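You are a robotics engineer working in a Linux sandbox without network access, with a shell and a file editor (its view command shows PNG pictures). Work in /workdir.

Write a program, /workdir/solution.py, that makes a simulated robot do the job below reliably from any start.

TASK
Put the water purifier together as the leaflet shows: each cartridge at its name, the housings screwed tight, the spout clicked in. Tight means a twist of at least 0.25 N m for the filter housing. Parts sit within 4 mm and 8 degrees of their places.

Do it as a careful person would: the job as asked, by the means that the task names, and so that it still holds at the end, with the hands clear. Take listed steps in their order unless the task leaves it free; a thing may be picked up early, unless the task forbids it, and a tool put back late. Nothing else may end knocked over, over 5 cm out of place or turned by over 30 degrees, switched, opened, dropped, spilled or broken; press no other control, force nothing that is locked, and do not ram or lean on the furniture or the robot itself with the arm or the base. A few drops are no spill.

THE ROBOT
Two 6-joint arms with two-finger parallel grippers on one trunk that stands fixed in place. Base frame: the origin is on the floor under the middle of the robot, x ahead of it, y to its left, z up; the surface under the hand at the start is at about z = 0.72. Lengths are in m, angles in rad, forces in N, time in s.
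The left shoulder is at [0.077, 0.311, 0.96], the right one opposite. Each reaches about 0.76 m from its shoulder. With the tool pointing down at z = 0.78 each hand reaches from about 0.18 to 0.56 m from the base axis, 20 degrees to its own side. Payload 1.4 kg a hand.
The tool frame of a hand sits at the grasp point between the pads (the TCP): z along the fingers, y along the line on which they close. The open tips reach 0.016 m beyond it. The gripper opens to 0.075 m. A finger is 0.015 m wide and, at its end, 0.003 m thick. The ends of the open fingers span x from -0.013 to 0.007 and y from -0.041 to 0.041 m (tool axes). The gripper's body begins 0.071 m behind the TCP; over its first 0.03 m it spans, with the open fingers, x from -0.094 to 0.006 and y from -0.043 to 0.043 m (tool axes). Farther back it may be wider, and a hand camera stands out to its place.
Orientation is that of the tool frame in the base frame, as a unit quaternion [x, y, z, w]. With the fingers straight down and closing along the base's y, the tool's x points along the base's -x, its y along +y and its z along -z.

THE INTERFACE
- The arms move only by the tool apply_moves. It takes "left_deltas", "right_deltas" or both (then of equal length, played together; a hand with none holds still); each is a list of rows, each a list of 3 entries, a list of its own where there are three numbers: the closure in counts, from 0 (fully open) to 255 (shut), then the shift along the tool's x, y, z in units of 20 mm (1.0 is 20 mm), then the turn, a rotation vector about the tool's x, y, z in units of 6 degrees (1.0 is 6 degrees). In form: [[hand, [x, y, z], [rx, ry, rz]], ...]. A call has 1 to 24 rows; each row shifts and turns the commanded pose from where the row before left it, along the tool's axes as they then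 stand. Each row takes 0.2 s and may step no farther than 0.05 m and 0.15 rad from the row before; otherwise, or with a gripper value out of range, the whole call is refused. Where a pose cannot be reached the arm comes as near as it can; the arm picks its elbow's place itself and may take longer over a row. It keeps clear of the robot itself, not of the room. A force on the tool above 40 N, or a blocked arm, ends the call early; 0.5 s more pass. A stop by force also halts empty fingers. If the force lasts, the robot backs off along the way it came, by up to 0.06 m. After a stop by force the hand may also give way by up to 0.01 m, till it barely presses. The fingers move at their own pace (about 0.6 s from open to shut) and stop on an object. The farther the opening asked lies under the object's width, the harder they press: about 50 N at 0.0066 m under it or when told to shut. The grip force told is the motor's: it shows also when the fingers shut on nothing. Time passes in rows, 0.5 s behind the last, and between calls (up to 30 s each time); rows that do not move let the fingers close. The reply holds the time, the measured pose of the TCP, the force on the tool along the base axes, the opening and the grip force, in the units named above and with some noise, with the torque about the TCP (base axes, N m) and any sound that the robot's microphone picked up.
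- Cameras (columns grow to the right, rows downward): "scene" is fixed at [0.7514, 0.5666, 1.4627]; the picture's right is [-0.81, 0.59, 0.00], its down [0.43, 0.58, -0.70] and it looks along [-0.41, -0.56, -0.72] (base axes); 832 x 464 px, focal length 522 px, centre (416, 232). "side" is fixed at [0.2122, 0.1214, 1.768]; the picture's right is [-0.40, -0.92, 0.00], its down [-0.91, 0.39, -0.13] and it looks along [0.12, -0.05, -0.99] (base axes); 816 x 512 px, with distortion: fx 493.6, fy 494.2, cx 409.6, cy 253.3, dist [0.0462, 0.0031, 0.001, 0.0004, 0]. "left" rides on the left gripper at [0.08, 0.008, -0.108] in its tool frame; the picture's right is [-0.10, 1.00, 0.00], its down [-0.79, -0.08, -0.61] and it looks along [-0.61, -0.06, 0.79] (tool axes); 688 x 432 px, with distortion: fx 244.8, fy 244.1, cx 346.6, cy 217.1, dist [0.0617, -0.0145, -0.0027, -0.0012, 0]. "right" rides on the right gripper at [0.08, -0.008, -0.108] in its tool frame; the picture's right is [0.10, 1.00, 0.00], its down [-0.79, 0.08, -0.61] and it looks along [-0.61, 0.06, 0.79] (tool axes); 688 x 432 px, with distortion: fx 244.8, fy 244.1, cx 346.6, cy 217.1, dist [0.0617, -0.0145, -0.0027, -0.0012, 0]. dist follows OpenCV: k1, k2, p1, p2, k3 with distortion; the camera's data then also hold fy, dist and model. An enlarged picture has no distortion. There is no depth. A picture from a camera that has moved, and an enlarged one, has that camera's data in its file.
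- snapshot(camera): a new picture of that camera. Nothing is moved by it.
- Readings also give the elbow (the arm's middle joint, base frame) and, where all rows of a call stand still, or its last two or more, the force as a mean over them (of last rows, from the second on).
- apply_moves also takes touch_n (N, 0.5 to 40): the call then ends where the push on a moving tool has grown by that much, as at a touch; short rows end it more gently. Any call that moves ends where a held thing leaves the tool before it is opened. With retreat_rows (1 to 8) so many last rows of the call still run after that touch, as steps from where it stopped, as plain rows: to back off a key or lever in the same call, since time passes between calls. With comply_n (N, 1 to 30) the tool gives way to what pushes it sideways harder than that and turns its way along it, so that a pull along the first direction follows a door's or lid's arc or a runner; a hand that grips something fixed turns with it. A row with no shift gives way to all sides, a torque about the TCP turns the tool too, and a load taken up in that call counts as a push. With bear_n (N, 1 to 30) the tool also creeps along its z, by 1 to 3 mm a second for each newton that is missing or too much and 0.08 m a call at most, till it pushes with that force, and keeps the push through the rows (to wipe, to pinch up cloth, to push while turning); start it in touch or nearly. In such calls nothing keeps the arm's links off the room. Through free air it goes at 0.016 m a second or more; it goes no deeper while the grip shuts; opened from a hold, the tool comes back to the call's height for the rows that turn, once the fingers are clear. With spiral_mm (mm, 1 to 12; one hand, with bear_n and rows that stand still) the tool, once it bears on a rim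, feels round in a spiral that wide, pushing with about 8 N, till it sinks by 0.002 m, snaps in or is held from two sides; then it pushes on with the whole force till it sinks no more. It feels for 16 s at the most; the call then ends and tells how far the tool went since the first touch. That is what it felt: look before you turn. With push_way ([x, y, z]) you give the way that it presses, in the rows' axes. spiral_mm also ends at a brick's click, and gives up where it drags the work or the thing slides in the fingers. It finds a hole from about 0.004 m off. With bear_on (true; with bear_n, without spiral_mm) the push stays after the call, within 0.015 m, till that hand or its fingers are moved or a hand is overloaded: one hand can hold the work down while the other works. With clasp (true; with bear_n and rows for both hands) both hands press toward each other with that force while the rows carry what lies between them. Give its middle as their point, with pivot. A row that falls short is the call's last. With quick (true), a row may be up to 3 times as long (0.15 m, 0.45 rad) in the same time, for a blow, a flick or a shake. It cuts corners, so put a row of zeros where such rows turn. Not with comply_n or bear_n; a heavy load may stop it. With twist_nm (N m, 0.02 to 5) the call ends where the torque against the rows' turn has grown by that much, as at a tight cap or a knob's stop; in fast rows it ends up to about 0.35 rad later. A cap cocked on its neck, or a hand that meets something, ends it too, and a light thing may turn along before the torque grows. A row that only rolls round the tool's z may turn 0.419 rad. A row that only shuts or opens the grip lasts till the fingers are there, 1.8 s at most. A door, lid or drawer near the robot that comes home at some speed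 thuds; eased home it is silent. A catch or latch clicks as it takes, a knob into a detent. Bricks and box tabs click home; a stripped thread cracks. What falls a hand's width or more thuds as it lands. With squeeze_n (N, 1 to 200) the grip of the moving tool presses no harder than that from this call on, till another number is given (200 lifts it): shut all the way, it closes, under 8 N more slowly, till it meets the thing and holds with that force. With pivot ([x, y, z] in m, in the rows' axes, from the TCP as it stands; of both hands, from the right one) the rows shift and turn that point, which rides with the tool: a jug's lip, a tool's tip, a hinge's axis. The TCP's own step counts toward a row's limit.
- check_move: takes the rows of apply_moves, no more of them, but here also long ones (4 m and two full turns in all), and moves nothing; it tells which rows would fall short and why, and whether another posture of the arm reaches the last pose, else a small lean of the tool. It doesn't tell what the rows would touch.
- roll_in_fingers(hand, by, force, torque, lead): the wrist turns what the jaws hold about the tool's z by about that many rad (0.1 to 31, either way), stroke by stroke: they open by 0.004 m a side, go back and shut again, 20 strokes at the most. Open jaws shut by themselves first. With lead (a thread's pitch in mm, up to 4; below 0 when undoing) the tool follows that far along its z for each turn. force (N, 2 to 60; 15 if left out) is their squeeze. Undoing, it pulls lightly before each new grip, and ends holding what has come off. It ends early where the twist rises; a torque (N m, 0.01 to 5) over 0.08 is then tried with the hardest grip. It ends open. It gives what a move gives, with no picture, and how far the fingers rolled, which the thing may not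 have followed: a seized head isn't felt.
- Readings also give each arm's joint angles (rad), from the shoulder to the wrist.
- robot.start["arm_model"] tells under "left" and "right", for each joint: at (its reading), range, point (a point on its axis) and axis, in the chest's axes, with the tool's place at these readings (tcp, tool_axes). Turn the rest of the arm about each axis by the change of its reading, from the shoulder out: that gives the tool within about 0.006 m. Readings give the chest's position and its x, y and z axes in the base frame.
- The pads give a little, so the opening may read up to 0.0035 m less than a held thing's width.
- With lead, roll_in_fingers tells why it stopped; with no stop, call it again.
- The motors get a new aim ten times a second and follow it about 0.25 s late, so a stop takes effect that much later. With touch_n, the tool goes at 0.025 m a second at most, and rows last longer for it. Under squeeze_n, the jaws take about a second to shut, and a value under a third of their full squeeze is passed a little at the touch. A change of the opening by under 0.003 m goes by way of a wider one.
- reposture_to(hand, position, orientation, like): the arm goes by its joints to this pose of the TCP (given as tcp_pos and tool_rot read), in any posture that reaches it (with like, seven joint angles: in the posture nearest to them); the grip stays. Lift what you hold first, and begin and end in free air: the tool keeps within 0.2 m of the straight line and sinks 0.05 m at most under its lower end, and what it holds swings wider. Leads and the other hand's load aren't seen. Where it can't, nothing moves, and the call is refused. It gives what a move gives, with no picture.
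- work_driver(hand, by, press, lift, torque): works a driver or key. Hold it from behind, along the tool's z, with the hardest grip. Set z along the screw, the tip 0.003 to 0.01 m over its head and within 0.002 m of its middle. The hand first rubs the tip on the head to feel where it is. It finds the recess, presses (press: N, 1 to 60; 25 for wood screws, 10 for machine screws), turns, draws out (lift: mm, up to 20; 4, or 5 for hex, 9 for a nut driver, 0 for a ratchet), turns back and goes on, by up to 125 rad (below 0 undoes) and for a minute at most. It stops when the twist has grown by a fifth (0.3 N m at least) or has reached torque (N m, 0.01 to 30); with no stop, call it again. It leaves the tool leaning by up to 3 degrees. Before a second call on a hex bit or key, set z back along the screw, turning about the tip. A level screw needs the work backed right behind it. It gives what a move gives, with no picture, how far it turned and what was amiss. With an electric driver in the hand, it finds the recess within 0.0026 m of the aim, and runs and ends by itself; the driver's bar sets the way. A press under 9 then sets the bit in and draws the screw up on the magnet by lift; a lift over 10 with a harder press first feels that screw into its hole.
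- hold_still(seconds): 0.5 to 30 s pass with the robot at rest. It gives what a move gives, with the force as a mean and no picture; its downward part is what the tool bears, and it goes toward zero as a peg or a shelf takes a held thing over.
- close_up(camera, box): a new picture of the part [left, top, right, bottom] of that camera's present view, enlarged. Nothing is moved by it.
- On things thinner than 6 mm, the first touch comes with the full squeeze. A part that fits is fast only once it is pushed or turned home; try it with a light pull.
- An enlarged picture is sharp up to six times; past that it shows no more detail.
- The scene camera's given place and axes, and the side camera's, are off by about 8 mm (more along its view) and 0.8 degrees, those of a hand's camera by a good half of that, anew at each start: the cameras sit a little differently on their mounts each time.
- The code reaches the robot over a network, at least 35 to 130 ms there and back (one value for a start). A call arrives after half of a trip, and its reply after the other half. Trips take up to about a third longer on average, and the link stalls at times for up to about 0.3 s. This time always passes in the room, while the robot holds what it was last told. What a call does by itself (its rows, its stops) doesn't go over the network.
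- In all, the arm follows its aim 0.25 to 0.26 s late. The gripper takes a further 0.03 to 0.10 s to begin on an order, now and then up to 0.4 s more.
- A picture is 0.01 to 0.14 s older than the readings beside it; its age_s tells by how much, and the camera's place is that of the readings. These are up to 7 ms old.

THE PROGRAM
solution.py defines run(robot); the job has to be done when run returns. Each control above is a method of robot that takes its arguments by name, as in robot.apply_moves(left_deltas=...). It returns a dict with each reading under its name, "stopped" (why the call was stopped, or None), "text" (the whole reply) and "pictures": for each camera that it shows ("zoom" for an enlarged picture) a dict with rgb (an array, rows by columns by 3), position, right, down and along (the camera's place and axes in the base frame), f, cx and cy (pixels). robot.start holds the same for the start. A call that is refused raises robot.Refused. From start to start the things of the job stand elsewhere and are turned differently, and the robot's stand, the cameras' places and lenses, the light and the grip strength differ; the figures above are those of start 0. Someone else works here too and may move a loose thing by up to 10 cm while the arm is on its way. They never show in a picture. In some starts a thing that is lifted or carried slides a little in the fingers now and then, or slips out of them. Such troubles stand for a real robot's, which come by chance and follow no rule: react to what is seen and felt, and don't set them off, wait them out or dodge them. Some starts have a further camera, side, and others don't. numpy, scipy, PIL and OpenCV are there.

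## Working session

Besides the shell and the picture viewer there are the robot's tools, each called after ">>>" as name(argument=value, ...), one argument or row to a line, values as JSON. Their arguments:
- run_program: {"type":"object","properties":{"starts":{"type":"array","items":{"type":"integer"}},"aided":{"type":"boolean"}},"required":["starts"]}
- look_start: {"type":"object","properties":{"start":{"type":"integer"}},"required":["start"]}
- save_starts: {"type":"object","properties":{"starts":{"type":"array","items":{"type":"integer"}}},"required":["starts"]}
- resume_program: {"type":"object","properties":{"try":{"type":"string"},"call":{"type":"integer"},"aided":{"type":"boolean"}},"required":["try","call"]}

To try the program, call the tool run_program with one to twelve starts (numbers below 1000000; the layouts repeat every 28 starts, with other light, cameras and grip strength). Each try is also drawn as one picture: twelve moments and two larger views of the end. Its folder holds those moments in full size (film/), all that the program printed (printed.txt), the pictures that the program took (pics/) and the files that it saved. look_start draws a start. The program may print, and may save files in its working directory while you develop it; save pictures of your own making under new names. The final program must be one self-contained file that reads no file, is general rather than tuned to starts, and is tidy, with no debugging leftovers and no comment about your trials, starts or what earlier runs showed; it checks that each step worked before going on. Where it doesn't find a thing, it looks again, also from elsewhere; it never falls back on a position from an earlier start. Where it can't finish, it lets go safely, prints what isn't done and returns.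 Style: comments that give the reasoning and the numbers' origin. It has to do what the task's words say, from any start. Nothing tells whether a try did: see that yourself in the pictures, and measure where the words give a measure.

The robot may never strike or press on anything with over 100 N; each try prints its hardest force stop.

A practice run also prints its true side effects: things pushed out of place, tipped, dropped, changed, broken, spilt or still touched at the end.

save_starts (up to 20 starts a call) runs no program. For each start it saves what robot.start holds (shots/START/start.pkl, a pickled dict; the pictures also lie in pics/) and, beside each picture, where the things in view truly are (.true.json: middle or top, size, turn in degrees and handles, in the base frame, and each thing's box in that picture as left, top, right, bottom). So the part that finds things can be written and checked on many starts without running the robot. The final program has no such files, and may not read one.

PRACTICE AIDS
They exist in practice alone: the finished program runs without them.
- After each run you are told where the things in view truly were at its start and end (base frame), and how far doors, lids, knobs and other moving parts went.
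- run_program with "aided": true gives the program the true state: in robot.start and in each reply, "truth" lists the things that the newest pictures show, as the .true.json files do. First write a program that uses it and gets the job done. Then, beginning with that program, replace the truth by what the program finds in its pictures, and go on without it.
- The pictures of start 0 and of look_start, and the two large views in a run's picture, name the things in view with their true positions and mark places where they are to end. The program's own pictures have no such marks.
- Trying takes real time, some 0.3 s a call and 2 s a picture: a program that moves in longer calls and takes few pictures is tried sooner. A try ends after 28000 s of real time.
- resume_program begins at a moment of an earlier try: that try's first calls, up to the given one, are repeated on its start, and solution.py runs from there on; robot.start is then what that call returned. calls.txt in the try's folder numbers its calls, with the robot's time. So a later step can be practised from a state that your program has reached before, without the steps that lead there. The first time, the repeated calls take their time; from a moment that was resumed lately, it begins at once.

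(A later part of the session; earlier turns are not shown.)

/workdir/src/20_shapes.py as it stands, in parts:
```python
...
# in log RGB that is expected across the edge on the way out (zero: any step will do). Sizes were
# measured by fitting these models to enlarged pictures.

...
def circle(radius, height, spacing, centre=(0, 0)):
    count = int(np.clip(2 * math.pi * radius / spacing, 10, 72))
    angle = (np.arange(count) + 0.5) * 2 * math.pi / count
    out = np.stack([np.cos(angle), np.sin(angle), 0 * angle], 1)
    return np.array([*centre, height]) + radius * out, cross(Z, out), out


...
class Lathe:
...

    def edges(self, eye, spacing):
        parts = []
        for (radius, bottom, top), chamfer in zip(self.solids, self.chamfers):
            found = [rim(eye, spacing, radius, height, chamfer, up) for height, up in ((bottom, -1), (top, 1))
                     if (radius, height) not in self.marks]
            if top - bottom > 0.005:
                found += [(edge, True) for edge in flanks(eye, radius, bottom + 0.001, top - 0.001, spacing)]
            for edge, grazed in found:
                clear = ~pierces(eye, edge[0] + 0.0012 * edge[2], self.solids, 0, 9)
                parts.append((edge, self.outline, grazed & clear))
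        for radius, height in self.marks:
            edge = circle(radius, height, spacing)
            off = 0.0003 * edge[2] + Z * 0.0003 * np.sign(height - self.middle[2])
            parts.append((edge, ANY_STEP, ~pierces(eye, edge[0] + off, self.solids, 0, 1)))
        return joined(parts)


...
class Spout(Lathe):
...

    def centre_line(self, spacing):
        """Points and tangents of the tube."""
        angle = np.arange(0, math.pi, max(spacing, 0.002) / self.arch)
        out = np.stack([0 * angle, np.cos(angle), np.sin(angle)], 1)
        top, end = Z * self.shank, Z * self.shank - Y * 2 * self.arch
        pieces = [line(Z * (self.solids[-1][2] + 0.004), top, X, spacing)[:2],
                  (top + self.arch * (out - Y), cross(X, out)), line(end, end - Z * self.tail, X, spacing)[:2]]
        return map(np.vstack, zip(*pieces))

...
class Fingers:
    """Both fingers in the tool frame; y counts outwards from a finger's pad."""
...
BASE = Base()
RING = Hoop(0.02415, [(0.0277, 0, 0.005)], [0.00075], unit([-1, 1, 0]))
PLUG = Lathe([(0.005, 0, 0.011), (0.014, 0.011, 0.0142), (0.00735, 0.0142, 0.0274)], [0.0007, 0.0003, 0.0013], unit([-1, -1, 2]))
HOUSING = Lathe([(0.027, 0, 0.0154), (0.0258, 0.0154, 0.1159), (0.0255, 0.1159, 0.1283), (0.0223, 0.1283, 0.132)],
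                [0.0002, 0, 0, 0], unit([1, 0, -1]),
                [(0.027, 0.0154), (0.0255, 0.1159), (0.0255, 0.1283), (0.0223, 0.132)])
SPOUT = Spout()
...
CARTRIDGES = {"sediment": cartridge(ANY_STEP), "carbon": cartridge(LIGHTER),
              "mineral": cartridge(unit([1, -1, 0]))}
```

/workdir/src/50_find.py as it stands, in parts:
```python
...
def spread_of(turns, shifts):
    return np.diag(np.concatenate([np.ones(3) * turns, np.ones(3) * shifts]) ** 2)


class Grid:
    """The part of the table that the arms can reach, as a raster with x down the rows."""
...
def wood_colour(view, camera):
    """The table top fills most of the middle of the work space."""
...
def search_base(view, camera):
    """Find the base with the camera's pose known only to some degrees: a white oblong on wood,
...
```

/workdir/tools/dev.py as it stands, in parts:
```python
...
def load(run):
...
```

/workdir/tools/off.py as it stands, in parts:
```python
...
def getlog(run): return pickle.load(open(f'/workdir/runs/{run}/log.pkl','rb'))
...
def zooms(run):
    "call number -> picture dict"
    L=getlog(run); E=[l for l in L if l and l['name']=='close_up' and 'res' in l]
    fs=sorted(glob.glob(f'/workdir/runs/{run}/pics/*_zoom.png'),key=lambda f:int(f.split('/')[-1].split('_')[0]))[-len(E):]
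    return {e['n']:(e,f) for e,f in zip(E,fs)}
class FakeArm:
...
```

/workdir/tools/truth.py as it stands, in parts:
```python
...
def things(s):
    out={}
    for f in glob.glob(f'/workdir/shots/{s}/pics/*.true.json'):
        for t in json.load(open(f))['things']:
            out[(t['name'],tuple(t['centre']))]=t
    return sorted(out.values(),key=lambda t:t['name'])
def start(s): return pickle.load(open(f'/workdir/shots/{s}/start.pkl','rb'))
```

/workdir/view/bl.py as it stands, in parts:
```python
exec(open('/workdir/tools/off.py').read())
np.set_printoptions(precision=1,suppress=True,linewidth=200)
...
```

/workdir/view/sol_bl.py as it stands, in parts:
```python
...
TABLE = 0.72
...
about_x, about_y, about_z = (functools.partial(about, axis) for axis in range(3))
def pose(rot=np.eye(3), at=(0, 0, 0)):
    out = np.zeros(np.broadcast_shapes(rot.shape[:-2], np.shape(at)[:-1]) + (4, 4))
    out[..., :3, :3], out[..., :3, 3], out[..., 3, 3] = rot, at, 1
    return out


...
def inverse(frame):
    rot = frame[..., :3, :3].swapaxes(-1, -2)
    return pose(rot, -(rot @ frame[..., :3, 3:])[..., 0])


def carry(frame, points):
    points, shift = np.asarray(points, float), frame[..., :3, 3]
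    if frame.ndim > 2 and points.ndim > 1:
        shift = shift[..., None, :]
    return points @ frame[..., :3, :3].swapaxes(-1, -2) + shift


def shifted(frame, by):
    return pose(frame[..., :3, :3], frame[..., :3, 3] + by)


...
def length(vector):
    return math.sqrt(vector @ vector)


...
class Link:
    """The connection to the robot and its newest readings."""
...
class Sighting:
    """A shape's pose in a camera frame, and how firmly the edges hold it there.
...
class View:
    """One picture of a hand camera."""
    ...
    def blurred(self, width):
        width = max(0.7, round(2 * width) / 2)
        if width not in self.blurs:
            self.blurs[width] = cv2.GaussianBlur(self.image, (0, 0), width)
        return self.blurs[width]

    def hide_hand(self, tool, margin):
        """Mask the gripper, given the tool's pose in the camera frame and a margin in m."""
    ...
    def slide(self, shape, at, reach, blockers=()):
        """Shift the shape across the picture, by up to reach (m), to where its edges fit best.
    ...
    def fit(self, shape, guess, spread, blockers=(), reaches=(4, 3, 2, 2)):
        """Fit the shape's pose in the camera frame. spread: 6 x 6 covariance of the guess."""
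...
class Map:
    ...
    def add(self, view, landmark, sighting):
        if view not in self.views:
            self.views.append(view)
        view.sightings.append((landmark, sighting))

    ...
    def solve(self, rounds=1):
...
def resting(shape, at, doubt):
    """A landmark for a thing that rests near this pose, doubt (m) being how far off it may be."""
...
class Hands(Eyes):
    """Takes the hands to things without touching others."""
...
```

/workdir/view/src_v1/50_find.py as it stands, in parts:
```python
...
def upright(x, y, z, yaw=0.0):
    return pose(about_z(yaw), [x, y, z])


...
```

```bash
cd /workdir && export OMP_NUM_THREADS=1 && cat > tools/sv.py <<'EOF'
exec(open('/workdir/tools/off.py').read())
import copy
def survey_views(run):
    L=getlog(run); E=[l for l in L if l and l['name']=='close_up' and 'res' in l][:10]
    fs=sorted(glob.glob(f'/workdir/runs/{run}/pics/*_zoom.png'),key=lambda f:int(f.split('/')[-1].split('_')[0]))[:10]; V=[]
    for e,f in zip(E,fs):
        c=dict(e['cam']) if 'cam' in e else dict(e['res']['pictures']['zoom']); c['rgb']=cv2.imread(f)[...,::-1].copy()
        st=next(l['res'] for l in L[L.index(e)::-1] if l and 'time_s' in l.get('res',{}))
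        v=View(FakeArm(st,e['args']['camera']),c); v.hide_hand(inverse(v.mount),.007); V.append(v)
    return V
def start_of(run): return int(run.split('start')[1])
def calibrated(run):
    f=f'/workdir/view/sv_{run}.pkl'; V=survey_views(run)
    st=pickle.load(open('/workdir/shots/0/start.pkl','rb')); J=Hands(Link(types.SimpleNamespace(start=st,log=[]))); M=J.chart
    if not os.path.exists(f):
        Fs={}
        for side in (1,-1):
            own=[v for v in V if v.arm.side==side]; v=own[0]; m=copy.copy(v); m.image=np.mean([u.image for u in own],0); m.blurs={}
            F=Fingers(v.opening); s=m.fit(F,m.slide(F,inverse(v.mount),.012)[0],spread_of(.005,.008)); Fs[side]=vars(s)
            for u in own: u.hide_hand(s.pose,.0015)
        S=[search_base(v,M.camera(v)) for v in V]
        pickle.dump((Fs,[s and vars(s) for s in S]),open(f,'wb'))
    Fs,S=pickle.load(open(f,'rb')); mk=lambda d:Sighting(d['pose'],d['root'],d['offset'],d['support'],d['count'])
    for side in (1,-1):
        own=[v for v in V if v.arm.side==side]; s=mk(Fs[side]); M.fingers[side]=(own[0],s)
        for u in own: u.hide_hand(s.pose,.0015)
    for v,s in zip(V,S):
        if s:
            s=mk(s)
            if J.base.mark is None: J.base.mark=resting(BASE,M.camera(v)@s.pose,1)
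            M.add(v,J.base.mark,s)
    M.solve(3); T=things(start_of(run)%28)
    b=[t for t in T if 'base' in t['name']][0]; G=J.base.mark.pose@inverse(upright(*b['centre'][:2],TABLE,np.radians(b['yaw'])))
    return J,V,G,T
EOF
python3 - <<'EOF'
s=open('src/50_find.py').read()
s+='''
def soft(value, start, end):
    return np.clip((value - start) / (end - start), 0, 1)


def colour_classes(view, camera):
    """How much each pixel looks like each kind of thing, from its log colour against the wood's."""
    red, green, blue = np.moveaxis(view.blurred(0.7) - wood_colour(view, camera).astype(np.float32), 2, 0)
    cold, tint = blue - red, green - (red + blue) / 2
    verdant = soft(tint, 0.12, 0.25) * soft(cold, -0.1, 0.15)
    steep = np.hypot(cv2.Sobel(green, -1, 1, 0), cv2.Sobel(green, -1, 0, 1)) / 8
    wood = soft(abs(tint), 0.14, 0.08) * soft(cold, 0.16, 0.08) * soft(cold, -0.3, -0.2) * soft(green, -0.45, -0.3)
    return {"red": cv2.dilate(soft(tint, -0.1, -0.2) * soft(cold, -0.1, -0.3), np.ones((3, 3), np.uint8)),
            "yellow": soft(tint, 0.08, 0.18) * soft(cold, -0.3, -0.55),
            "green": verdant,
            "black": soft(green, -0.75, -1.1) * soft(cold, -0.15, 0) * soft(cold, 0.85, 0.6) * (1 - verdant),
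            "blue": soft(cold, 0.25, 0.45) * soft(green, -0.1, -0.35) * (1 - verdant),
            "white": soft(cold, 0.04, 0.14) * soft(cold, 0.7, 0.5) * soft(green, -0.9, -0.6) * soft(abs(tint), 0.15, 0.1),
            "chrome": soft(cv2.dilate(steep, np.ones((5, 5), np.uint8)), 0.04, 0.12),
            "wood": wood}


class Votes:
    """For each point over the table, the share of the views in which it has a colour. Only where
    a thing of that colour truly is do all views agree."""

    def __init__(self, views, cameras):
        self.grid, self.views, self.levels = Grid(0.004), [], {}
        for view, camera in zip(views, cameras):
            lens = np.array([[view.f, 0, view.centre[0]], [0, view.f, view.centre[1]], [0, 0, 1]])
            columns, rows = np.meshgrid(*map(np.arange, view.size))
            falls = np.stack([columns, rows, np.ones_like(rows)], -1) @ (camera[2, :3] @ np.linalg.inv(lens)) < -0.2
            self.views.append((lens @ inverse(camera)[:3], np.float32(falls & ~view.hidden), colour_classes(view, camera)))

    def level(self, colour, height):
        key, grid = (colour, round(height / 0.004)), self.grid
        if key not in self.levels:
            plane = np.array([[0, grid.pitch, grid.x[0, 0]], [grid.pitch, 0, grid.y[0, 0]], [0, 0, key[1] * 0.004], [0, 0, 1]])
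            total = sum(cv2.warpPerspective(cv2.merge([classes[colour] * clear, clear]), projection @ plane, grid.x.shape[::-1],
                                            flags=cv2.INTER_LINEAR | cv2.WARP_INVERSE_MAP)
                        for projection, clear, classes in self.views)
            self.levels[key] = total[..., 0] / (total[..., 1] + 0.4)
        return self.levels[key]

    def mean(self, colour, points):
        """Mean vote of a set of points, for each place on the grid that their x and y count from."""
        total = np.zeros(self.grid.x.shape, np.float32)
        for x, y, z in points:
            source, target = zip(*[(slice(max(by, 0), size + min(by, 0)), slice(max(-by, 0), size + min(-by, 0)))
                                   for by, size in zip((round(x / self.grid.pitch), round(y / self.grid.pitch)), total.shape)])
            total[target] += self.level(colour, z)[source]
        return total / len(points)

    def candidates(self, part, stances, count):
        """The best (score, pose) of a part: its colour inside it and none just outside."""
        inside, outside = part.shape.probes()
        scores = [self.mean(part.colour, carry(at, inside)) - 0.7 * self.mean(part.colour, [
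            point for point in carry(at, outside) if point[2] > TABLE - 0.003]) for at in stances]
        peaks = self.grid.peaks(np.array(scores), count, part.shape.radius + 0.008)
        return [(score, shifted(stances[layer], [x, y, 0])) for score, layer, x, y in peaks]
'''
open('src/50_find.py','w').write(s)
s=open('src/20_shapes.py').read()
s=s.replace('''    def edges(self, eye, spacing):
        parts = []
        for (radius, bottom, top), chamfer in zip''','''    def stance(self, tilt, yaw, floor):
        """Its pose at rest on a floor, with the axis tilted towards the heading yaw and the middle over the origin."""
        rot = about_z(yaw) @ about_y(tilt)
        lowest = min(z * math.cos(tilt) - radius * math.sin(tilt) for radius, *ends in self.solids for z in ends)
        return pose(rot, Z * (floor - lowest) - rot @ self.middle * [1, 1, 0])

    def probes(self):
        """Points well inside it, and points just outside."""
        inside, outside = [], [[-0.012 * Z, (self.height + 0.012) * Z]]
        for z in np.linspace(0.005, self.height - 0.005, 4):
            radius = next(radius for radius, bottom, top in self.solids if z <= top)
            inside.append(circle(0.6 * radius, z, 1)[0][::3])
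            outside.append(circle(radius + 0.011, z, 1)[0][::2])
        return np.vstack(inside), np.vstack(outside)

    def edges(self, eye, spacing):
        parts = []
        for (radius, bottom, top), chamfer in zip''')
s=s.replace('''    def edges(self, eye, spacing):
        rims =''','''    def probes(self):
        return (circle((self.bore + self.radius) / 2, self.height / 2, 0.01)[0],
                np.vstack([circle(radius, self.height / 2, 1)[0] for radius in (0.012, 0.04)]))

    def edges(self, eye, spacing):
        rims =''')
s=s.replace('''    def centre_line(self''','''    def probes(self):
        points = next(self.centre_line(0.014))
        around = [points + 0.014 * way for way in (-X, X)] + [points[points[:, 2] < 0.14] + 0.014 * way for way in (-Y, Y)]
        return points, np.vstack(around)

    def centre_line(self''')
open('src/20_shapes.py','w').write(s)
EOF
cat > view/f1.py <<'EOF'
exec(open('/workdir/tools/sv.py').read())
import time
def stances(sh,tilts,floors,n=24):
    return [sh.stance(np.radians(t),y,f) for t in tilts for f in floors for y in (np.arange(n)*2*np.pi/n if t%180 or sh is SPOUT else [0])]
K=[('seal ring',RING,'red',stances(RING,[0],[.736]),3),('end plug',PLUG,'yellow',stances(PLUG,[0,53],[.724],8),3),('housing',HOUSING,'blue',stances(HOUSING,[0,90.7],[.724]),3),
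 ('sediment',CARTRIDGES['sediment'],'white',stances(CARTRIDGES['sediment'],[0,90],[.724])[:13],1),('carbon',CARTRIDGES['carbon'],'black',stances(CARTRIDGES['carbon'],[0,90],[.724])[:13],1),('mineral',CARTRIDGES['mineral'],'green',stances(CARTRIDGES['mineral'],[0,90],[.724])[:13],1),('spout',SPOUT,'chrome',stances(SPOUT,[0],[.733]),1)]
for run in sys.argv[1:]:
    J,V,G,T=calibrated(run); t0=time.time(); W=Votes(V,[J.chart.camera(v) for v in V]); print(run)
    for name,sh,col,st,n in K:
        out=[]
        for sc,at in W.candidates(types.SimpleNamespace(shape=sh,colour=col),st,n+3):
            c=carry(inverse(G)@at,sh.middle if sh is not SPOUT else [0,-.0255,.1]); tt=[t for t in T if name in t['name'] and 'board' not in t['name']]
            t=min(tt,key=lambda t:length(c[:2]-t['centre'][:2]),default=None); d=length(c[:2]-t['centre'][:2]) if t else 9
            out.append('%.2f'%sc+('(%d%s)'%(d*1e3,'' if abs(np.degrees(np.arccos(at[2,2]))-t['tilt'])<20 else ' TILT') if d<.03 else 'x'))
        print('  ',name,' '.join(out),end=' |')
    print(' %.1fs'%(time.time()-t0))
EOF
(python3 view/f1.py 011_start{0,1,2,3,4,5} > /tmp/a.txt 2>&1 &  python3 view/f1.py 011_start{6,7,8,9,10,11} > /tmp/b.txt 2>&1; wait); cat /tmp/a.txt /tmp/b.txt
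```

```text
011_start0
   seal ring 0.70(2) 0.69(3) 0.66(4) 0.44x 0.24x 0.22x |   end plug 0.72(1) 0.65(5 TILT) 0.65(1 TILT) 0.58x 0.57x 0.56x |   housing 0.65(4) 0.63(8) 0.59(4) 0.44x 0.43x 0.41x |   sediment 0.53x 0.53(4) 0.50x 0.49x |   carbon 0.60(3) 0.54(29 TILT) 0.52x 0.52x |   mineral 0.78(3) 0.58x 0.53x 0.49x |   spout 0.58(3) 0.52x 0.51x 0.50x | 4.3s
011_start1
   seal ring 0.79(0) 0.78(4) 0.72(3) 0.41x 0.26x 0.25x |   end plug 0.74(1 TILT) 0.72(5 TILT) 0.69(3) 0.61x 0.61x 0.58x |   housing 0.67(6) 0.58(19) 0.56(7) 0.54x 0.46x 0.45x |   sediment 0.60x 0.59x 0.59x 0.59x |   carbon 0.68(6) 0.50x 0.47x 0.45x |   mineral 0.76(5) 0.57x 0.54x 0.39x |   spout 0.62(8) 0.55x 0.54x 0.53x | 3.9s
011_start2
   seal ring 0.92(1) 0.92(4) 0.90(1) 0.47x 0.33x 0.31x |   end plug 0.81(4) 0.80(2 TILT) 0.75(1 TILT) 0.60x 0.58x 0.52x |   housing 0.67(2) 0.66(6) 0.51(15) 0.50(29 TILT) 0.44x 0.44x |   sediment 0.61(8) 0.54x 0.53x 0.53x |   carbon 0.60x 0.58x 0.57x 0.56x |   mineral 0.73(2) 0.44(29 TILT) 0.36x 0.34(26 TILT) |   spout 0.64x 0.62x 0.62x 0.61x | 3.7s
011_start3
   seal ring 0.88(3) 0.87(0) 0.87(1) 0.45x 0.30x 0.29x |   end plug 0.80(1 TILT) 0.76(2) 0.76(0) 0.61x 0.59x 0.58x |   housing 0.75(6) 0.69(2) 0.58x 0.53(1) 0.51x 0.50x |   sediment 0.59x 0.58x 0.57x 0.55x |   carbon 0.57x 0.56(5) 0.56x 0.53x |   mineral 0.72(4) 0.61x 0.58x 0.56x |   spout 0.61x 0.60x 0.56x 0.56x | 3.8s
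011_start4
   seal ring 0.79(1) 0.72(1) 0.69(2) 0.30x 0.29x 0.20x |   end plug 0.76(3) 0.75(3) 0.74(4 TILT) 0.67x 0.66x 0.27x |   housing 0.66(5) 0.65(8) 0.61(6) 0.53x 0.53x 0.51x |   sediment 0.59x 0.58x 0.57x 0.57x |   carbon 0.61(2) 0.54x 0.53x 0.51x |   mineral 0.68(3) 0.41(29 TILT) 0.32(27 TILT) 0.32x |   spout 0.54x 0.52x 0.51x 0.51(4) | 4.3s
011_start5
   seal ring 0.93(2) 0.93(0) 0.87(1) 0.48x 0.34x 0.31x |   end plug 0.79(3 TILT) 0.79(1) 0.78(1 TILT) 0.59x 0.58x 0.56x |   housing 0.68(3) 0.65(3) 0.59(6) 0.44x 0.44x 0.41x |   sediment 0.54x 0.53x 0.51x 0.50x |   carbon 0.69(4) 0.53(24 TILT) 0.49x 0.49x |   mineral 0.70(10) 0.59x 0.57x 0.53x |   spout 0.59x 0.59x 0.58x 0.57(3) | 3.9s
011_start6
   seal ring 0.94(3) 0.93(5) 0.90(1) 0.36x 0.36x 0.32x |   end plug 0.80(5 TILT) 0.78(6 TILT) 0.73(8) 0.61x 0.59x 0.55x |   housing 0.68(9) 0.66(8) 0.56(6) 0.41x 0.40x 0.40x |   sediment 0.59(8) 0.56x 0.51x 0.49x |   carbon 0.59(22 TILT) 0.55(14) 0.50x 0.49x |   mineral 0.70(7) 0.59x 0.57x 0.56x |   spout 0.62(9) 0.52x 0.48x 0.47x | 4.2s
011_start7
   seal ring 0.91(1) 0.91(3) 0.90(3) 0.50x 0.30x 0.29x |   end plug 0.80(0) 0.79(2) 0.73(3) 0.61x 0.61x 0.59x |   housing 0.64(3) 0.62(7) 0.56x 0.56x 0.53x 0.53(11) |   sediment 0.58x 0.57x 0.57x 0.56x |   carbon 0.72(3) 0.62x 0.56x 0.56x |   mineral 0.73(4) 0.51x 0.51x 0.35x |   spout 0.68(8) 0.62x 0.58x 0.56x | 4.0s
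011_start8
   seal ring 0.92(2) 0.90(4) 0.89(2) 0.37x 0.31x 0.31x |   end plug 0.83(8 TILT) 0.77(1) 0.74(5 TILT) 0.60x 0.55x 0.50x |   housing 0.64(7) 0.61(1) 0.59(8) 0.51x 0.47x 0.46x |   sediment 0.56(25 TILT) 0.55x 0.51x 0.51(9) |   carbon 0.58(9) 0.49x 0.48x 0.48x |   mineral 0.70(5) 0.57x 0.55x 0.54x |   spout 0.64(1) 0.56x 0.52x 0.52x | 3.8s
011_start9
   seal ring 0.85(2) 0.83(0) 0.81(2) 0.43x 0.32x 0.31x |   end plug 0.78(2 TILT) 0.73(4 TILT) 0.72(4 TILT) 0.61x 0.59x 0.58x |   housing 0.67(5) 0.62(2) 0.56(6) 0.55x 0.47x 0.42x |   sediment 0.57x 0.56x 0.55x 0.52x |   carbon 0.61(8) 0.55x 0.54x 0.54x |   mineral 0.73(3) 0.45x 0.34x 0.33x |   spout 0.58(9) 0.53x 0.53x 0.53x | 3.8s
011_start10
   seal ring 0.90(2) 0.89(3) 0.89(1) 0.39x 0.31x 0.29x |   end plug 0.80(3 TILT) 0.79(5 TILT) 0.74(3) 0.60x 0.60x 0.54x |   housing 0.75(7) 0.74(5) 0.65(8) 0.58x 0.55x 0.54x |   sediment 0.54(5) 0.53x 0.53x 0.52x |   carbon 0.51x 0.51(8) 0.50x 0.50x |   mineral 0.67(8) 0.64x 0.59x 0.57x |   spout 0.63x 0.57x 0.57x 0.55x | 4.0s
011_start11
   seal ring 0.65(14) 0.54(12) 0.54(16) 0.21x 0.21x 0.20x |   end plug 0.70(5 TILT) 0.69(5 TILT) 0.66(10 TILT) 0.60x 0.59x 0.57x |   housing 0.66(7) 0.57(11) 0.56x 0.55x 0.55(11) 0.52x |   sediment 0.55x 0.54x 0.53x 0.52x |   carbon 0.64(8) 0.44x 0.43x 0.43x |   mineral 0.73(23) 0.44x 0.37(4) 0.36x |   spout 0.56x 0.55(2) 0.49x 0.49x | 3.8s
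```

```bash
cd /workdir; ls; wc -l src/*.py exp/*.py tools/*.py; cat src/00_head.py src/10_arm.py
```

```text
__pycache__
exp
pics
runs
shots
solution.py
src
start0
tools
view
   114 src/00_head.py
   251 src/10_arm.py
   322 src/20_shapes.py
   179 src/30_view.py
   172 src/40_map.py
   136 src/50_find.py
    97 src/60_room.py
    43 src/70_parts.py
   238 src/80_job.py
   146 exp/common.py
    18 exp/e1.py
    36 exp/e2.py
    33 exp/e3.py
    22 exp/e4.py
    27 exp/e5.py
    24 exp/g5.py
    46 exp/g6.py
    15 exp/g7.py
    44 exp/lib0.py
    98 exp/lib1.py
    15 exp/p1.py
    22 exp/p2.py
    15 exp/p3.py
     6 exp/p4.py
    12 exp/p5.py
    20 exp/p6.py
    82 exp/p7.py
    22 exp/s1.py
    67 tools/basefit.py
    25 tools/cols.py
    17 tools/data.py
    23 tools/dev.py
    35 tools/efit.py
    54 tools/fing.py
     9 tools/g1.py
    29 tools/g2.py
    18 tools/g3.py
    51 tools/g4.py
    36 tools/geo.py
    59 tools/harness.py
    26 tools/kin0.py
    26 tools/maps.py
     9 tools/mkcal.py
    13 tools/mos.py
    36 tools/off.py
    16 tools/stiff.py
    34 tools/sv.py
    28 tools/t_base.py
     8 tools/truth.py
    10 tools/turns.py
  2884 total
"""Put the water purifier together: seal rings, cartridges, end plugs, housings, spout."""
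import functools
import heapq
import itertools
import math

import cv2
import numpy as np

X, Y, Z = np.eye(3)
TABLE = 0.72


class Trouble(Exception):
    """A step did not work out; the text says which."""


# ---------------------------------------------------------------- geometry
# A pose is a 4 x 4 matrix; most helpers also take stacks of them. Lengths are in m, angles in rad.

def turn(vector):
    return cv2.Rodrigues(np.asarray(vector, float))[0]


def turn_vector(rot):
    sine = np.array([rot[2, 1] - rot[1, 2], rot[0, 2] - rot[2, 0], rot[1, 0] - rot[0, 1]]) / 2
    size, cosine = length(sine), (rot[0, 0] + rot[1, 1] + rot[2, 2] - 1) / 2
    if size < 1e-6:
        return sine if cosine > 0 else cv2.Rodrigues(np.array(rot[:3, :3]))[0].ravel()
    return sine * math.atan2(size, cosine) / size


def about(axis, angle):
    first, second = (axis + 1) % 3, (axis + 2) % 3
    rot = np.zeros(np.shape(angle) + (3, 3))
    rot[..., axis, axis] = 1
    rot[..., first, first] = rot[..., second, second] = np.cos(angle)
    rot[..., second, first] = np.sin(angle)
    rot[..., first, second] = -rot[..., second, first]
    return rot


about_x, about_y, about_z = (functools.partial(about, axis) for axis in range(3))


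def pose(rot=np.eye(3), at=(0, 0, 0)):
    out = np.zeros(np.broadcast_shapes(rot.shape[:-2], np.shape(at)[:-1]) + (4, 4))
    out[..., :3, :3], out[..., :3, 3], out[..., 3, 3] = rot, at, 1
    return out


def upright(x, y, z, yaw=0.0):
    return pose(about_z(yaw), [x, y, z])


def inverse(frame):
    rot = frame[..., :3, :3].swapaxes(-1, -2)
    return pose(rot, -(rot @ frame[..., :3, 3:])[..., 0])


def carry(frame, points):
    points, shift = np.asarray(points, float), frame[..., :3, 3]
    if frame.ndim > 2 and points.ndim > 1:
        shift = shift[..., None, :]
    return points @ frame[..., :3, :3].swapaxes(-1, -2) + shift


def shifted(frame, by):
    return pose(frame[..., :3, :3], frame[..., :3, 3] + by)


def nudged(frame, step):
    """The frame turned about its own origin by step[:3] and shifted by step[3:]."""
    return pose(turn(step[:3]) @ frame[:3, :3], frame[:3, 3] + step[3:])


def difference(a, b):
    """The step that takes b to a."""
    return np.concatenate([turn_vector(a[:3, :3] @ b[:3, :3].T), a[:3, 3] - b[:3, 3]])


def length(vector):
    return math.sqrt(vector @ vector)


def unit(vectors):
    vectors = np.asarray(vectors, float)
    return vectors / (np.linalg.norm(vectors, axis=-1, keepdims=True) + 1e-12)


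def cross(a, b):
    """Cross product along the last axis; much faster than numpy's on small arrays."""
    return a[..., [1, 2, 0]] * b[..., [2, 0, 1]] - a[..., [2, 0, 1]] * b[..., [1, 2, 0]]


def heading(vector):
    return math.atan2(vector[1], vector[0])


def wrapped(angle):
    return (angle + math.pi) % (2 * math.pi) - math.pi


def swing(start, end):
    """The smallest rotation that takes one unit vector to another."""
    axis = cross(start, end)
    return turn(unit(axis) * math.atan2(length(axis), start @ end))


def hand_axes(yaw, tilt=0.0):
    """Fingers down, then tilted towards the heading yaw; the camera is on the side behind them."""
    return about_z(yaw) @ about_y(np.negative(tilt)) @ np.diag([-1.0, 1.0, -1.0])


# ---------------------------------------------------------------- the arms
# Link lengths and joint ranges are those of robot.start["arm_model"]. The joints are: swing,
# shoulder, elbow, wrist pitch, wrist yaw, roll (the third of the seven readings is a dummy).

SIDE = {"left": 1, "right": -1}
LOW = np.array([-2.583, -1.536, 0.035, -1.536, 0.035, -2.059])
HIGH = np.array([3.019, 2.059, 3.054, 1.536, 3.107, 2.059])
UPPER_ARM, FOREARM, WRIST_LINK = 0.264, np.array([0.245, 0, 0.06]), 0.074
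WRIST_TO_TCP = np.array([0.044, 0, 0.1663])
TOOL_AT_REST = about_y(math.pi / 2)
# A joint acts as a spring (N m/rad, from its lag under a known load) with dry friction: it comes
# to rest about this far (rad) behind its aim.
STIFFNESS = np.array([80.0, 80, 80, 10, 10, 10])
FRICTION_LAG = np.array([0.006, 0.027, 0.019, 0.019, 0.015, 0.014])
FULL_OPENING = 0.075


def shoulder(side):
    return np.array([0.06, 0.3 * side, 0.96])


def forward(side, q):
    """Tool pose, and a point on and the direction of each joint's axis."""
    q = np.moveaxis(q, -1, 0)
    swung, pitch = about_z(-side * q[0]), q[1] + q[2] - math.pi / 2
    top = shoulder(side) + 0.02 * swung[..., 0]
    elbow = top + (swung @ about_y(q[1]))[..., 2] * UPPER_ARM
    cuff = elbow + swung @ about_y(pitch) @ FOREARM
    bent = swung @ about_y(pitch + q[3])
    wrist = cuff + WRIST_LINK * bent[..., 0]
    turned = bent @ about_z(side * (q[4] - math.pi / 2))
    rot = turned @ about_x(-side * q[5]) @ TOOL_AT_REST
    across = swung[..., 1]
    return (pose(rot, wrist + rot @ WRIST_TO_TCP),
            np.stack([top - 0.02 * swung[..., 0], top, elbow, cuff, wrist, wrist], -2),
            np.stack([-side * swung[..., 2], across, across, across, side * bent[..., 2], -side * turned[..., 0]], -2))


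def backward(side, tool):
    """Joint angles for a tool pose with the elbow up; a pose too far away gives a straight elbow."""
    x, y, z = np.moveaxis(carry(tool, -WRIST_TO_TCP) - shoulder(side), -1, 0)
    swung = np.arctan2(y, x)
    local = about_z(-swung) @ tool[..., :3, :3] @ TOOL_AT_REST.T
    yaw = np.arcsin(np.clip(local[..., 1, 0], -1, 1))
    pitch, roll = np.arctan2(-local[..., 2, 0], local[..., 0, 0]), np.arctan2(-local[..., 1, 2], local[..., 1, 1])
    out, up = np.hypot(x, y) - 0.02 - WRIST_LINK * np.cos(pitch), z + WRIST_LINK * np.sin(pitch)
    fore = length(FOREARM)
    bend = np.arccos(np.clip((out * out + up * up - UPPER_ARM ** 2 - fore ** 2) / (2 * UPPER_ARM * fore), -1, 1))
    lift = np.arctan2(out, up) - np.arctan2(fore * np.sin(bend), UPPER_ARM + fore * np.cos(bend))
    elbow = bend + math.atan2(FOREARM[2], FOREARM[0])
    return np.stack([-side * swung, lift, elbow, pitch - lift - elbow + math.pi / 2,
                     math.pi / 2 + side * yaw, -side * roll], -1)


def jacobian(side, q, point=None):
    """Turn (rows 0 to 2) and shift (rows 3 to 5) of a point on the tool for each joint."""
    tool, origins, axes = forward(side, q)
    point = tool[:3, 3] if point is None else point
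    return np.vstack([axes.T, cross(axes, point - origins).T])


def leeway(q):
    """Distance (rad) to the nearest joint limit; a nearly straight elbow counts as one."""
    return np.minimum(np.minimum(q - LOW, HIGH - q).min(-1), q[..., 2] - 0.45)


class Arm:
    """Moves one arm by joint angles, leading each joint by its friction lag."""

    def __init__(self, link, name):
        self.link, self.name, self.side = link, name, SIDE[name]
        self.closure = 0
        self.aim = self.q
        self.lag_up, self.lag_down = FRICTION_LAG.copy(), -FRICTION_LAG
        self.pulse_boost = np.zeros((2, 6))

    def reading(self, what):
        return self.link.readings[self.name + "_" + what]

    @property
    def opening(self):
        return self.reading("opening")

    @property
    def q(self):
        """The joint readings have three decimals, the TCP four: refine the one by the other."""
        q = np.delete(self.reading("joint angles"), 2)
        shift = jacobian(self.side, q)[3:]
        error = self.reading("tcp_pos") - forward(self.side, q)[0][:3, 3]
        return q + shift.T @ np.linalg.solve(shift @ shift.T + 0.03 * np.eye(3), error)

    def slack(self):
        """Offset of the aim at which friction holds a joint equally well both ways."""
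        return (self.lag_up + self.lag_down) / 2

    def rows(self, aims):
        rows, here = [], forward(self.side, self.aim)[0]
        for aim in aims:
            there = forward(self.side, aim)[0]
            step = inverse(here) @ there
            rows.append([self.closure, (step[:3, 3] / 0.02).tolist(), (turn_vector(step) / math.radians(6)).tolist()])
            here = there
        return rows

    def stride(self, a, b):
        step = difference(forward(self.side, a)[0], forward(self.side, b)[0])
        return length(step[3:]), length(step[:3])

    def lead(self, path, pace, force=None):
        """Aims, one a row, that take the joints along the path and make the tool exert the force."""
        here = self.q
        dense = []
        for a, b in zip([here] + list(path), path):
            far, turned = self.stride(a, b)
            count = max(1, math.ceil(max(far / pace, turned / min(0.12, 5 * pace), np.abs(b - a).max() / 0.2)))
            dense += [a + (b - a) * (k + 1) / count for k in range(count)]
        if pace > 0.01:
            # Ease out, so that inertia does not carry the joints past their usual lag.
            before = dense[-2] if len(dense) > 1 else here
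            dense[-1:] = [before + (dense[-1] - before) * share for share in (0.55, 0.85, 1)]
        half = (self.lag_up - self.lag_down) / 2
        way = np.clip((self.aim - here - self.slack()) / half, -0.5, 0.5)
        aims, last = [], self.aim
        for k, q in enumerate(dense):
            ahead = dense[min(k + 3, len(dense) - 1)] - (dense[k - 1] if k else here)
            way = np.where(np.abs(ahead) > 0.0015, np.sign(ahead), way)
            aim = q + self.slack() + way * half
            if force is not None:
                aim = aim + jacobian(self.side, q)[3:].T @ force / STIFFNESS
            aims += self.ramp(last, aim)
            last = aims[-1]
        return aims

    def ramp(self, start, aim):
        """Aims from start to aim that keep within the 0.05 m and 0.15 rad of a row."""
        aim = np.clip(aim, LOW + 0.005, HIGH - 0.005)
        for count in itertools.count(1):
            aims = [start + (aim - start) * (k + 1) / count for k in range(count)]
            if all(far < 0.049 and turned < 0.147 for far, turned in map(self.stride, [start] + aims, aims)):
                return aims

    def follow(self, path, pace=0.036, force=None, rest=1):
        """Go through a list of joint vectors, at most pace (m) a row."""
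        start = self.q
        aims = self.lead(path, pace, force)
        self.link.play({self: aims + aims[-1:] * rest})
        if force is None and rest:
            self.learn_lag(path[-1] - (path[-2] if len(path) > 1 else start))

    def learn_lag(self, last_step):
        """Friction differs between arms, so follow the lag of joints that have just slid."""
        lag = self.aim - self.q
        for known, way in ((self.lag_up, 1), (self.lag_down, -1)):
            slid = (way * last_step > 0.02) & (np.abs(lag - known) < 0.012)
            known[slid] += 0.3 * (lag - known)[slid]

    def settle(self, goal, point, way, tolerance, tries=8):
        """Bring a point in the tool frame onto the line along way on which the joints goal have it.

        Under a steady aim a joint breaks loose with a jump of 5 to 10 mrad, some mm at the tool. A
        pulse of one row moves it by as little as 1 mrad and leaves no tension behind. The wrist
        answers pulses most evenly, so it does the last millimetres alone.
        """
        sideways = np.eye(3) - np.outer(way, way)
        for _ in range(tries):
            q = self.q
            effect = jacobian(self.side, q, carry(forward(self.side, q)[0], point))
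            turned, error = np.split(effect @ (goal - q), 2)
            off = length(sideways @ error)
            if abs(error @ way) > 0.002 or length(turned) > 0.035 or off > 0.005:
                step = np.where(np.abs(goal - q) > 0.003, goal - q, 0)
            elif off > tolerance:
                wrist, step = sideways @ effect[3:, 3:5], np.zeros(6)
                step[3:5] = np.linalg.solve(wrist.T @ wrist + 0.001 * np.eye(2), wrist.T @ error)
                step[np.abs(step) < min(0.001, np.abs(step).max() / 2)] = 0
            else:
                return
            if np.abs(step).max() > 0.02:
                self.follow([q + step], rest=2)
            else:
                self.pulse(np.clip(step, -0.01, 0.01))

    def pulse(self, step):
        q, way = self.q, np.sign(step)
        half, which = (self.lag_up - self.lag_down) / 2, ((way > 0).astype(int), np.arange(6))
        size = half * (1.55 + self.pulse_boost[which]) + 2.2 * np.abs(step)
        rest = q + self.slack()
        self.link.play({self: [rest + way * size, rest + 0.5 * step]}, quick=True)
        note("pulse", self.name, (step * 1e4).round().astype(int).tolist(), ((self.q - q) * 1e4).round().astype(int).tolist(), (size * 1e4).round().astype(int).tolist())
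        short = (np.abs(step) - way * (self.q - q)) * np.abs(way)
        self.pulse_boost[which] = np.clip(self.pulse_boost[which] + np.clip(short / half, -0.25, 0.25), -0.4, 1.0)

    def relax(self):
        """Take the tension out of the joints without moving them."""
        self.link.play({self: self.ramp(self.aim, self.q + self.slack())})

    def ask_opening(self, opening):
        """The fingers go to this opening during the next move."""
        self.closure = int(round(255 * (1 - min(opening, FULL_OPENING) / FULL_OPENING)))

    def set_opening(self, opening, squeeze=200):
        self.ask_opening(opening)
        self.link.play({self: [self.aim] * 2}, squeeze_n=squeeze)

    def resync(self):
        """After a call that ended early the aim is unknown; reposture_to sets it absolutely."""
        q = self.q
        tool = forward(self.side, q)[0]
        vector = turn_vector(tool)
        angle = length(vector)
        self.link.call("reposture_to", hand=self.name, position=tool[:3, 3].tolist(),
                       orientation=[*(unit(vector) * math.sin(angle / 2)), math.cos(angle / 2)],
                       like=np.insert(q, 2, 0).tolist())
        self.aim = q


class Stopped(Trouble):
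    """A move ended before its last row."""


class Link:
    """The connection to the robot and its newest readings."""

    def __init__(self, robot):
        self.robot, self.readings = robot, robot.start

    def call(self, name, **arguments):
        reply = getattr(self.robot, name)(**arguments)
        if "time_s" in reply:
            self.readings = reply
        return reply

    def play(self, aims, **options):
        """Play a list of aims for one arm or for both."""
        count = max(map(len, aims.values()))
        aims = {arm: own + own[-1:] * (count - len(own)) for arm, own in aims.items()}
        for first in range(0, count, 24):
            part = {arm: own[first:first + 24] for arm, own in aims.items()}
            reply = self.call("apply_moves", **{arm.name + "_deltas": arm.rows(own) for arm, own in part.items()},
                              **options)
            for arm, own in part.items():
                arm.aim = own[-1]
            if reply["stopped"] or "out of reach" in reply["text"]:
                for arm in part:
                    if "commanded pose is now the measured one" in reply["text"]:
                        arm.aim = arm.q
                    else:
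                        arm.resync()
                raise Stopped(reply["stopped"] or "a pose was out of reach")
```

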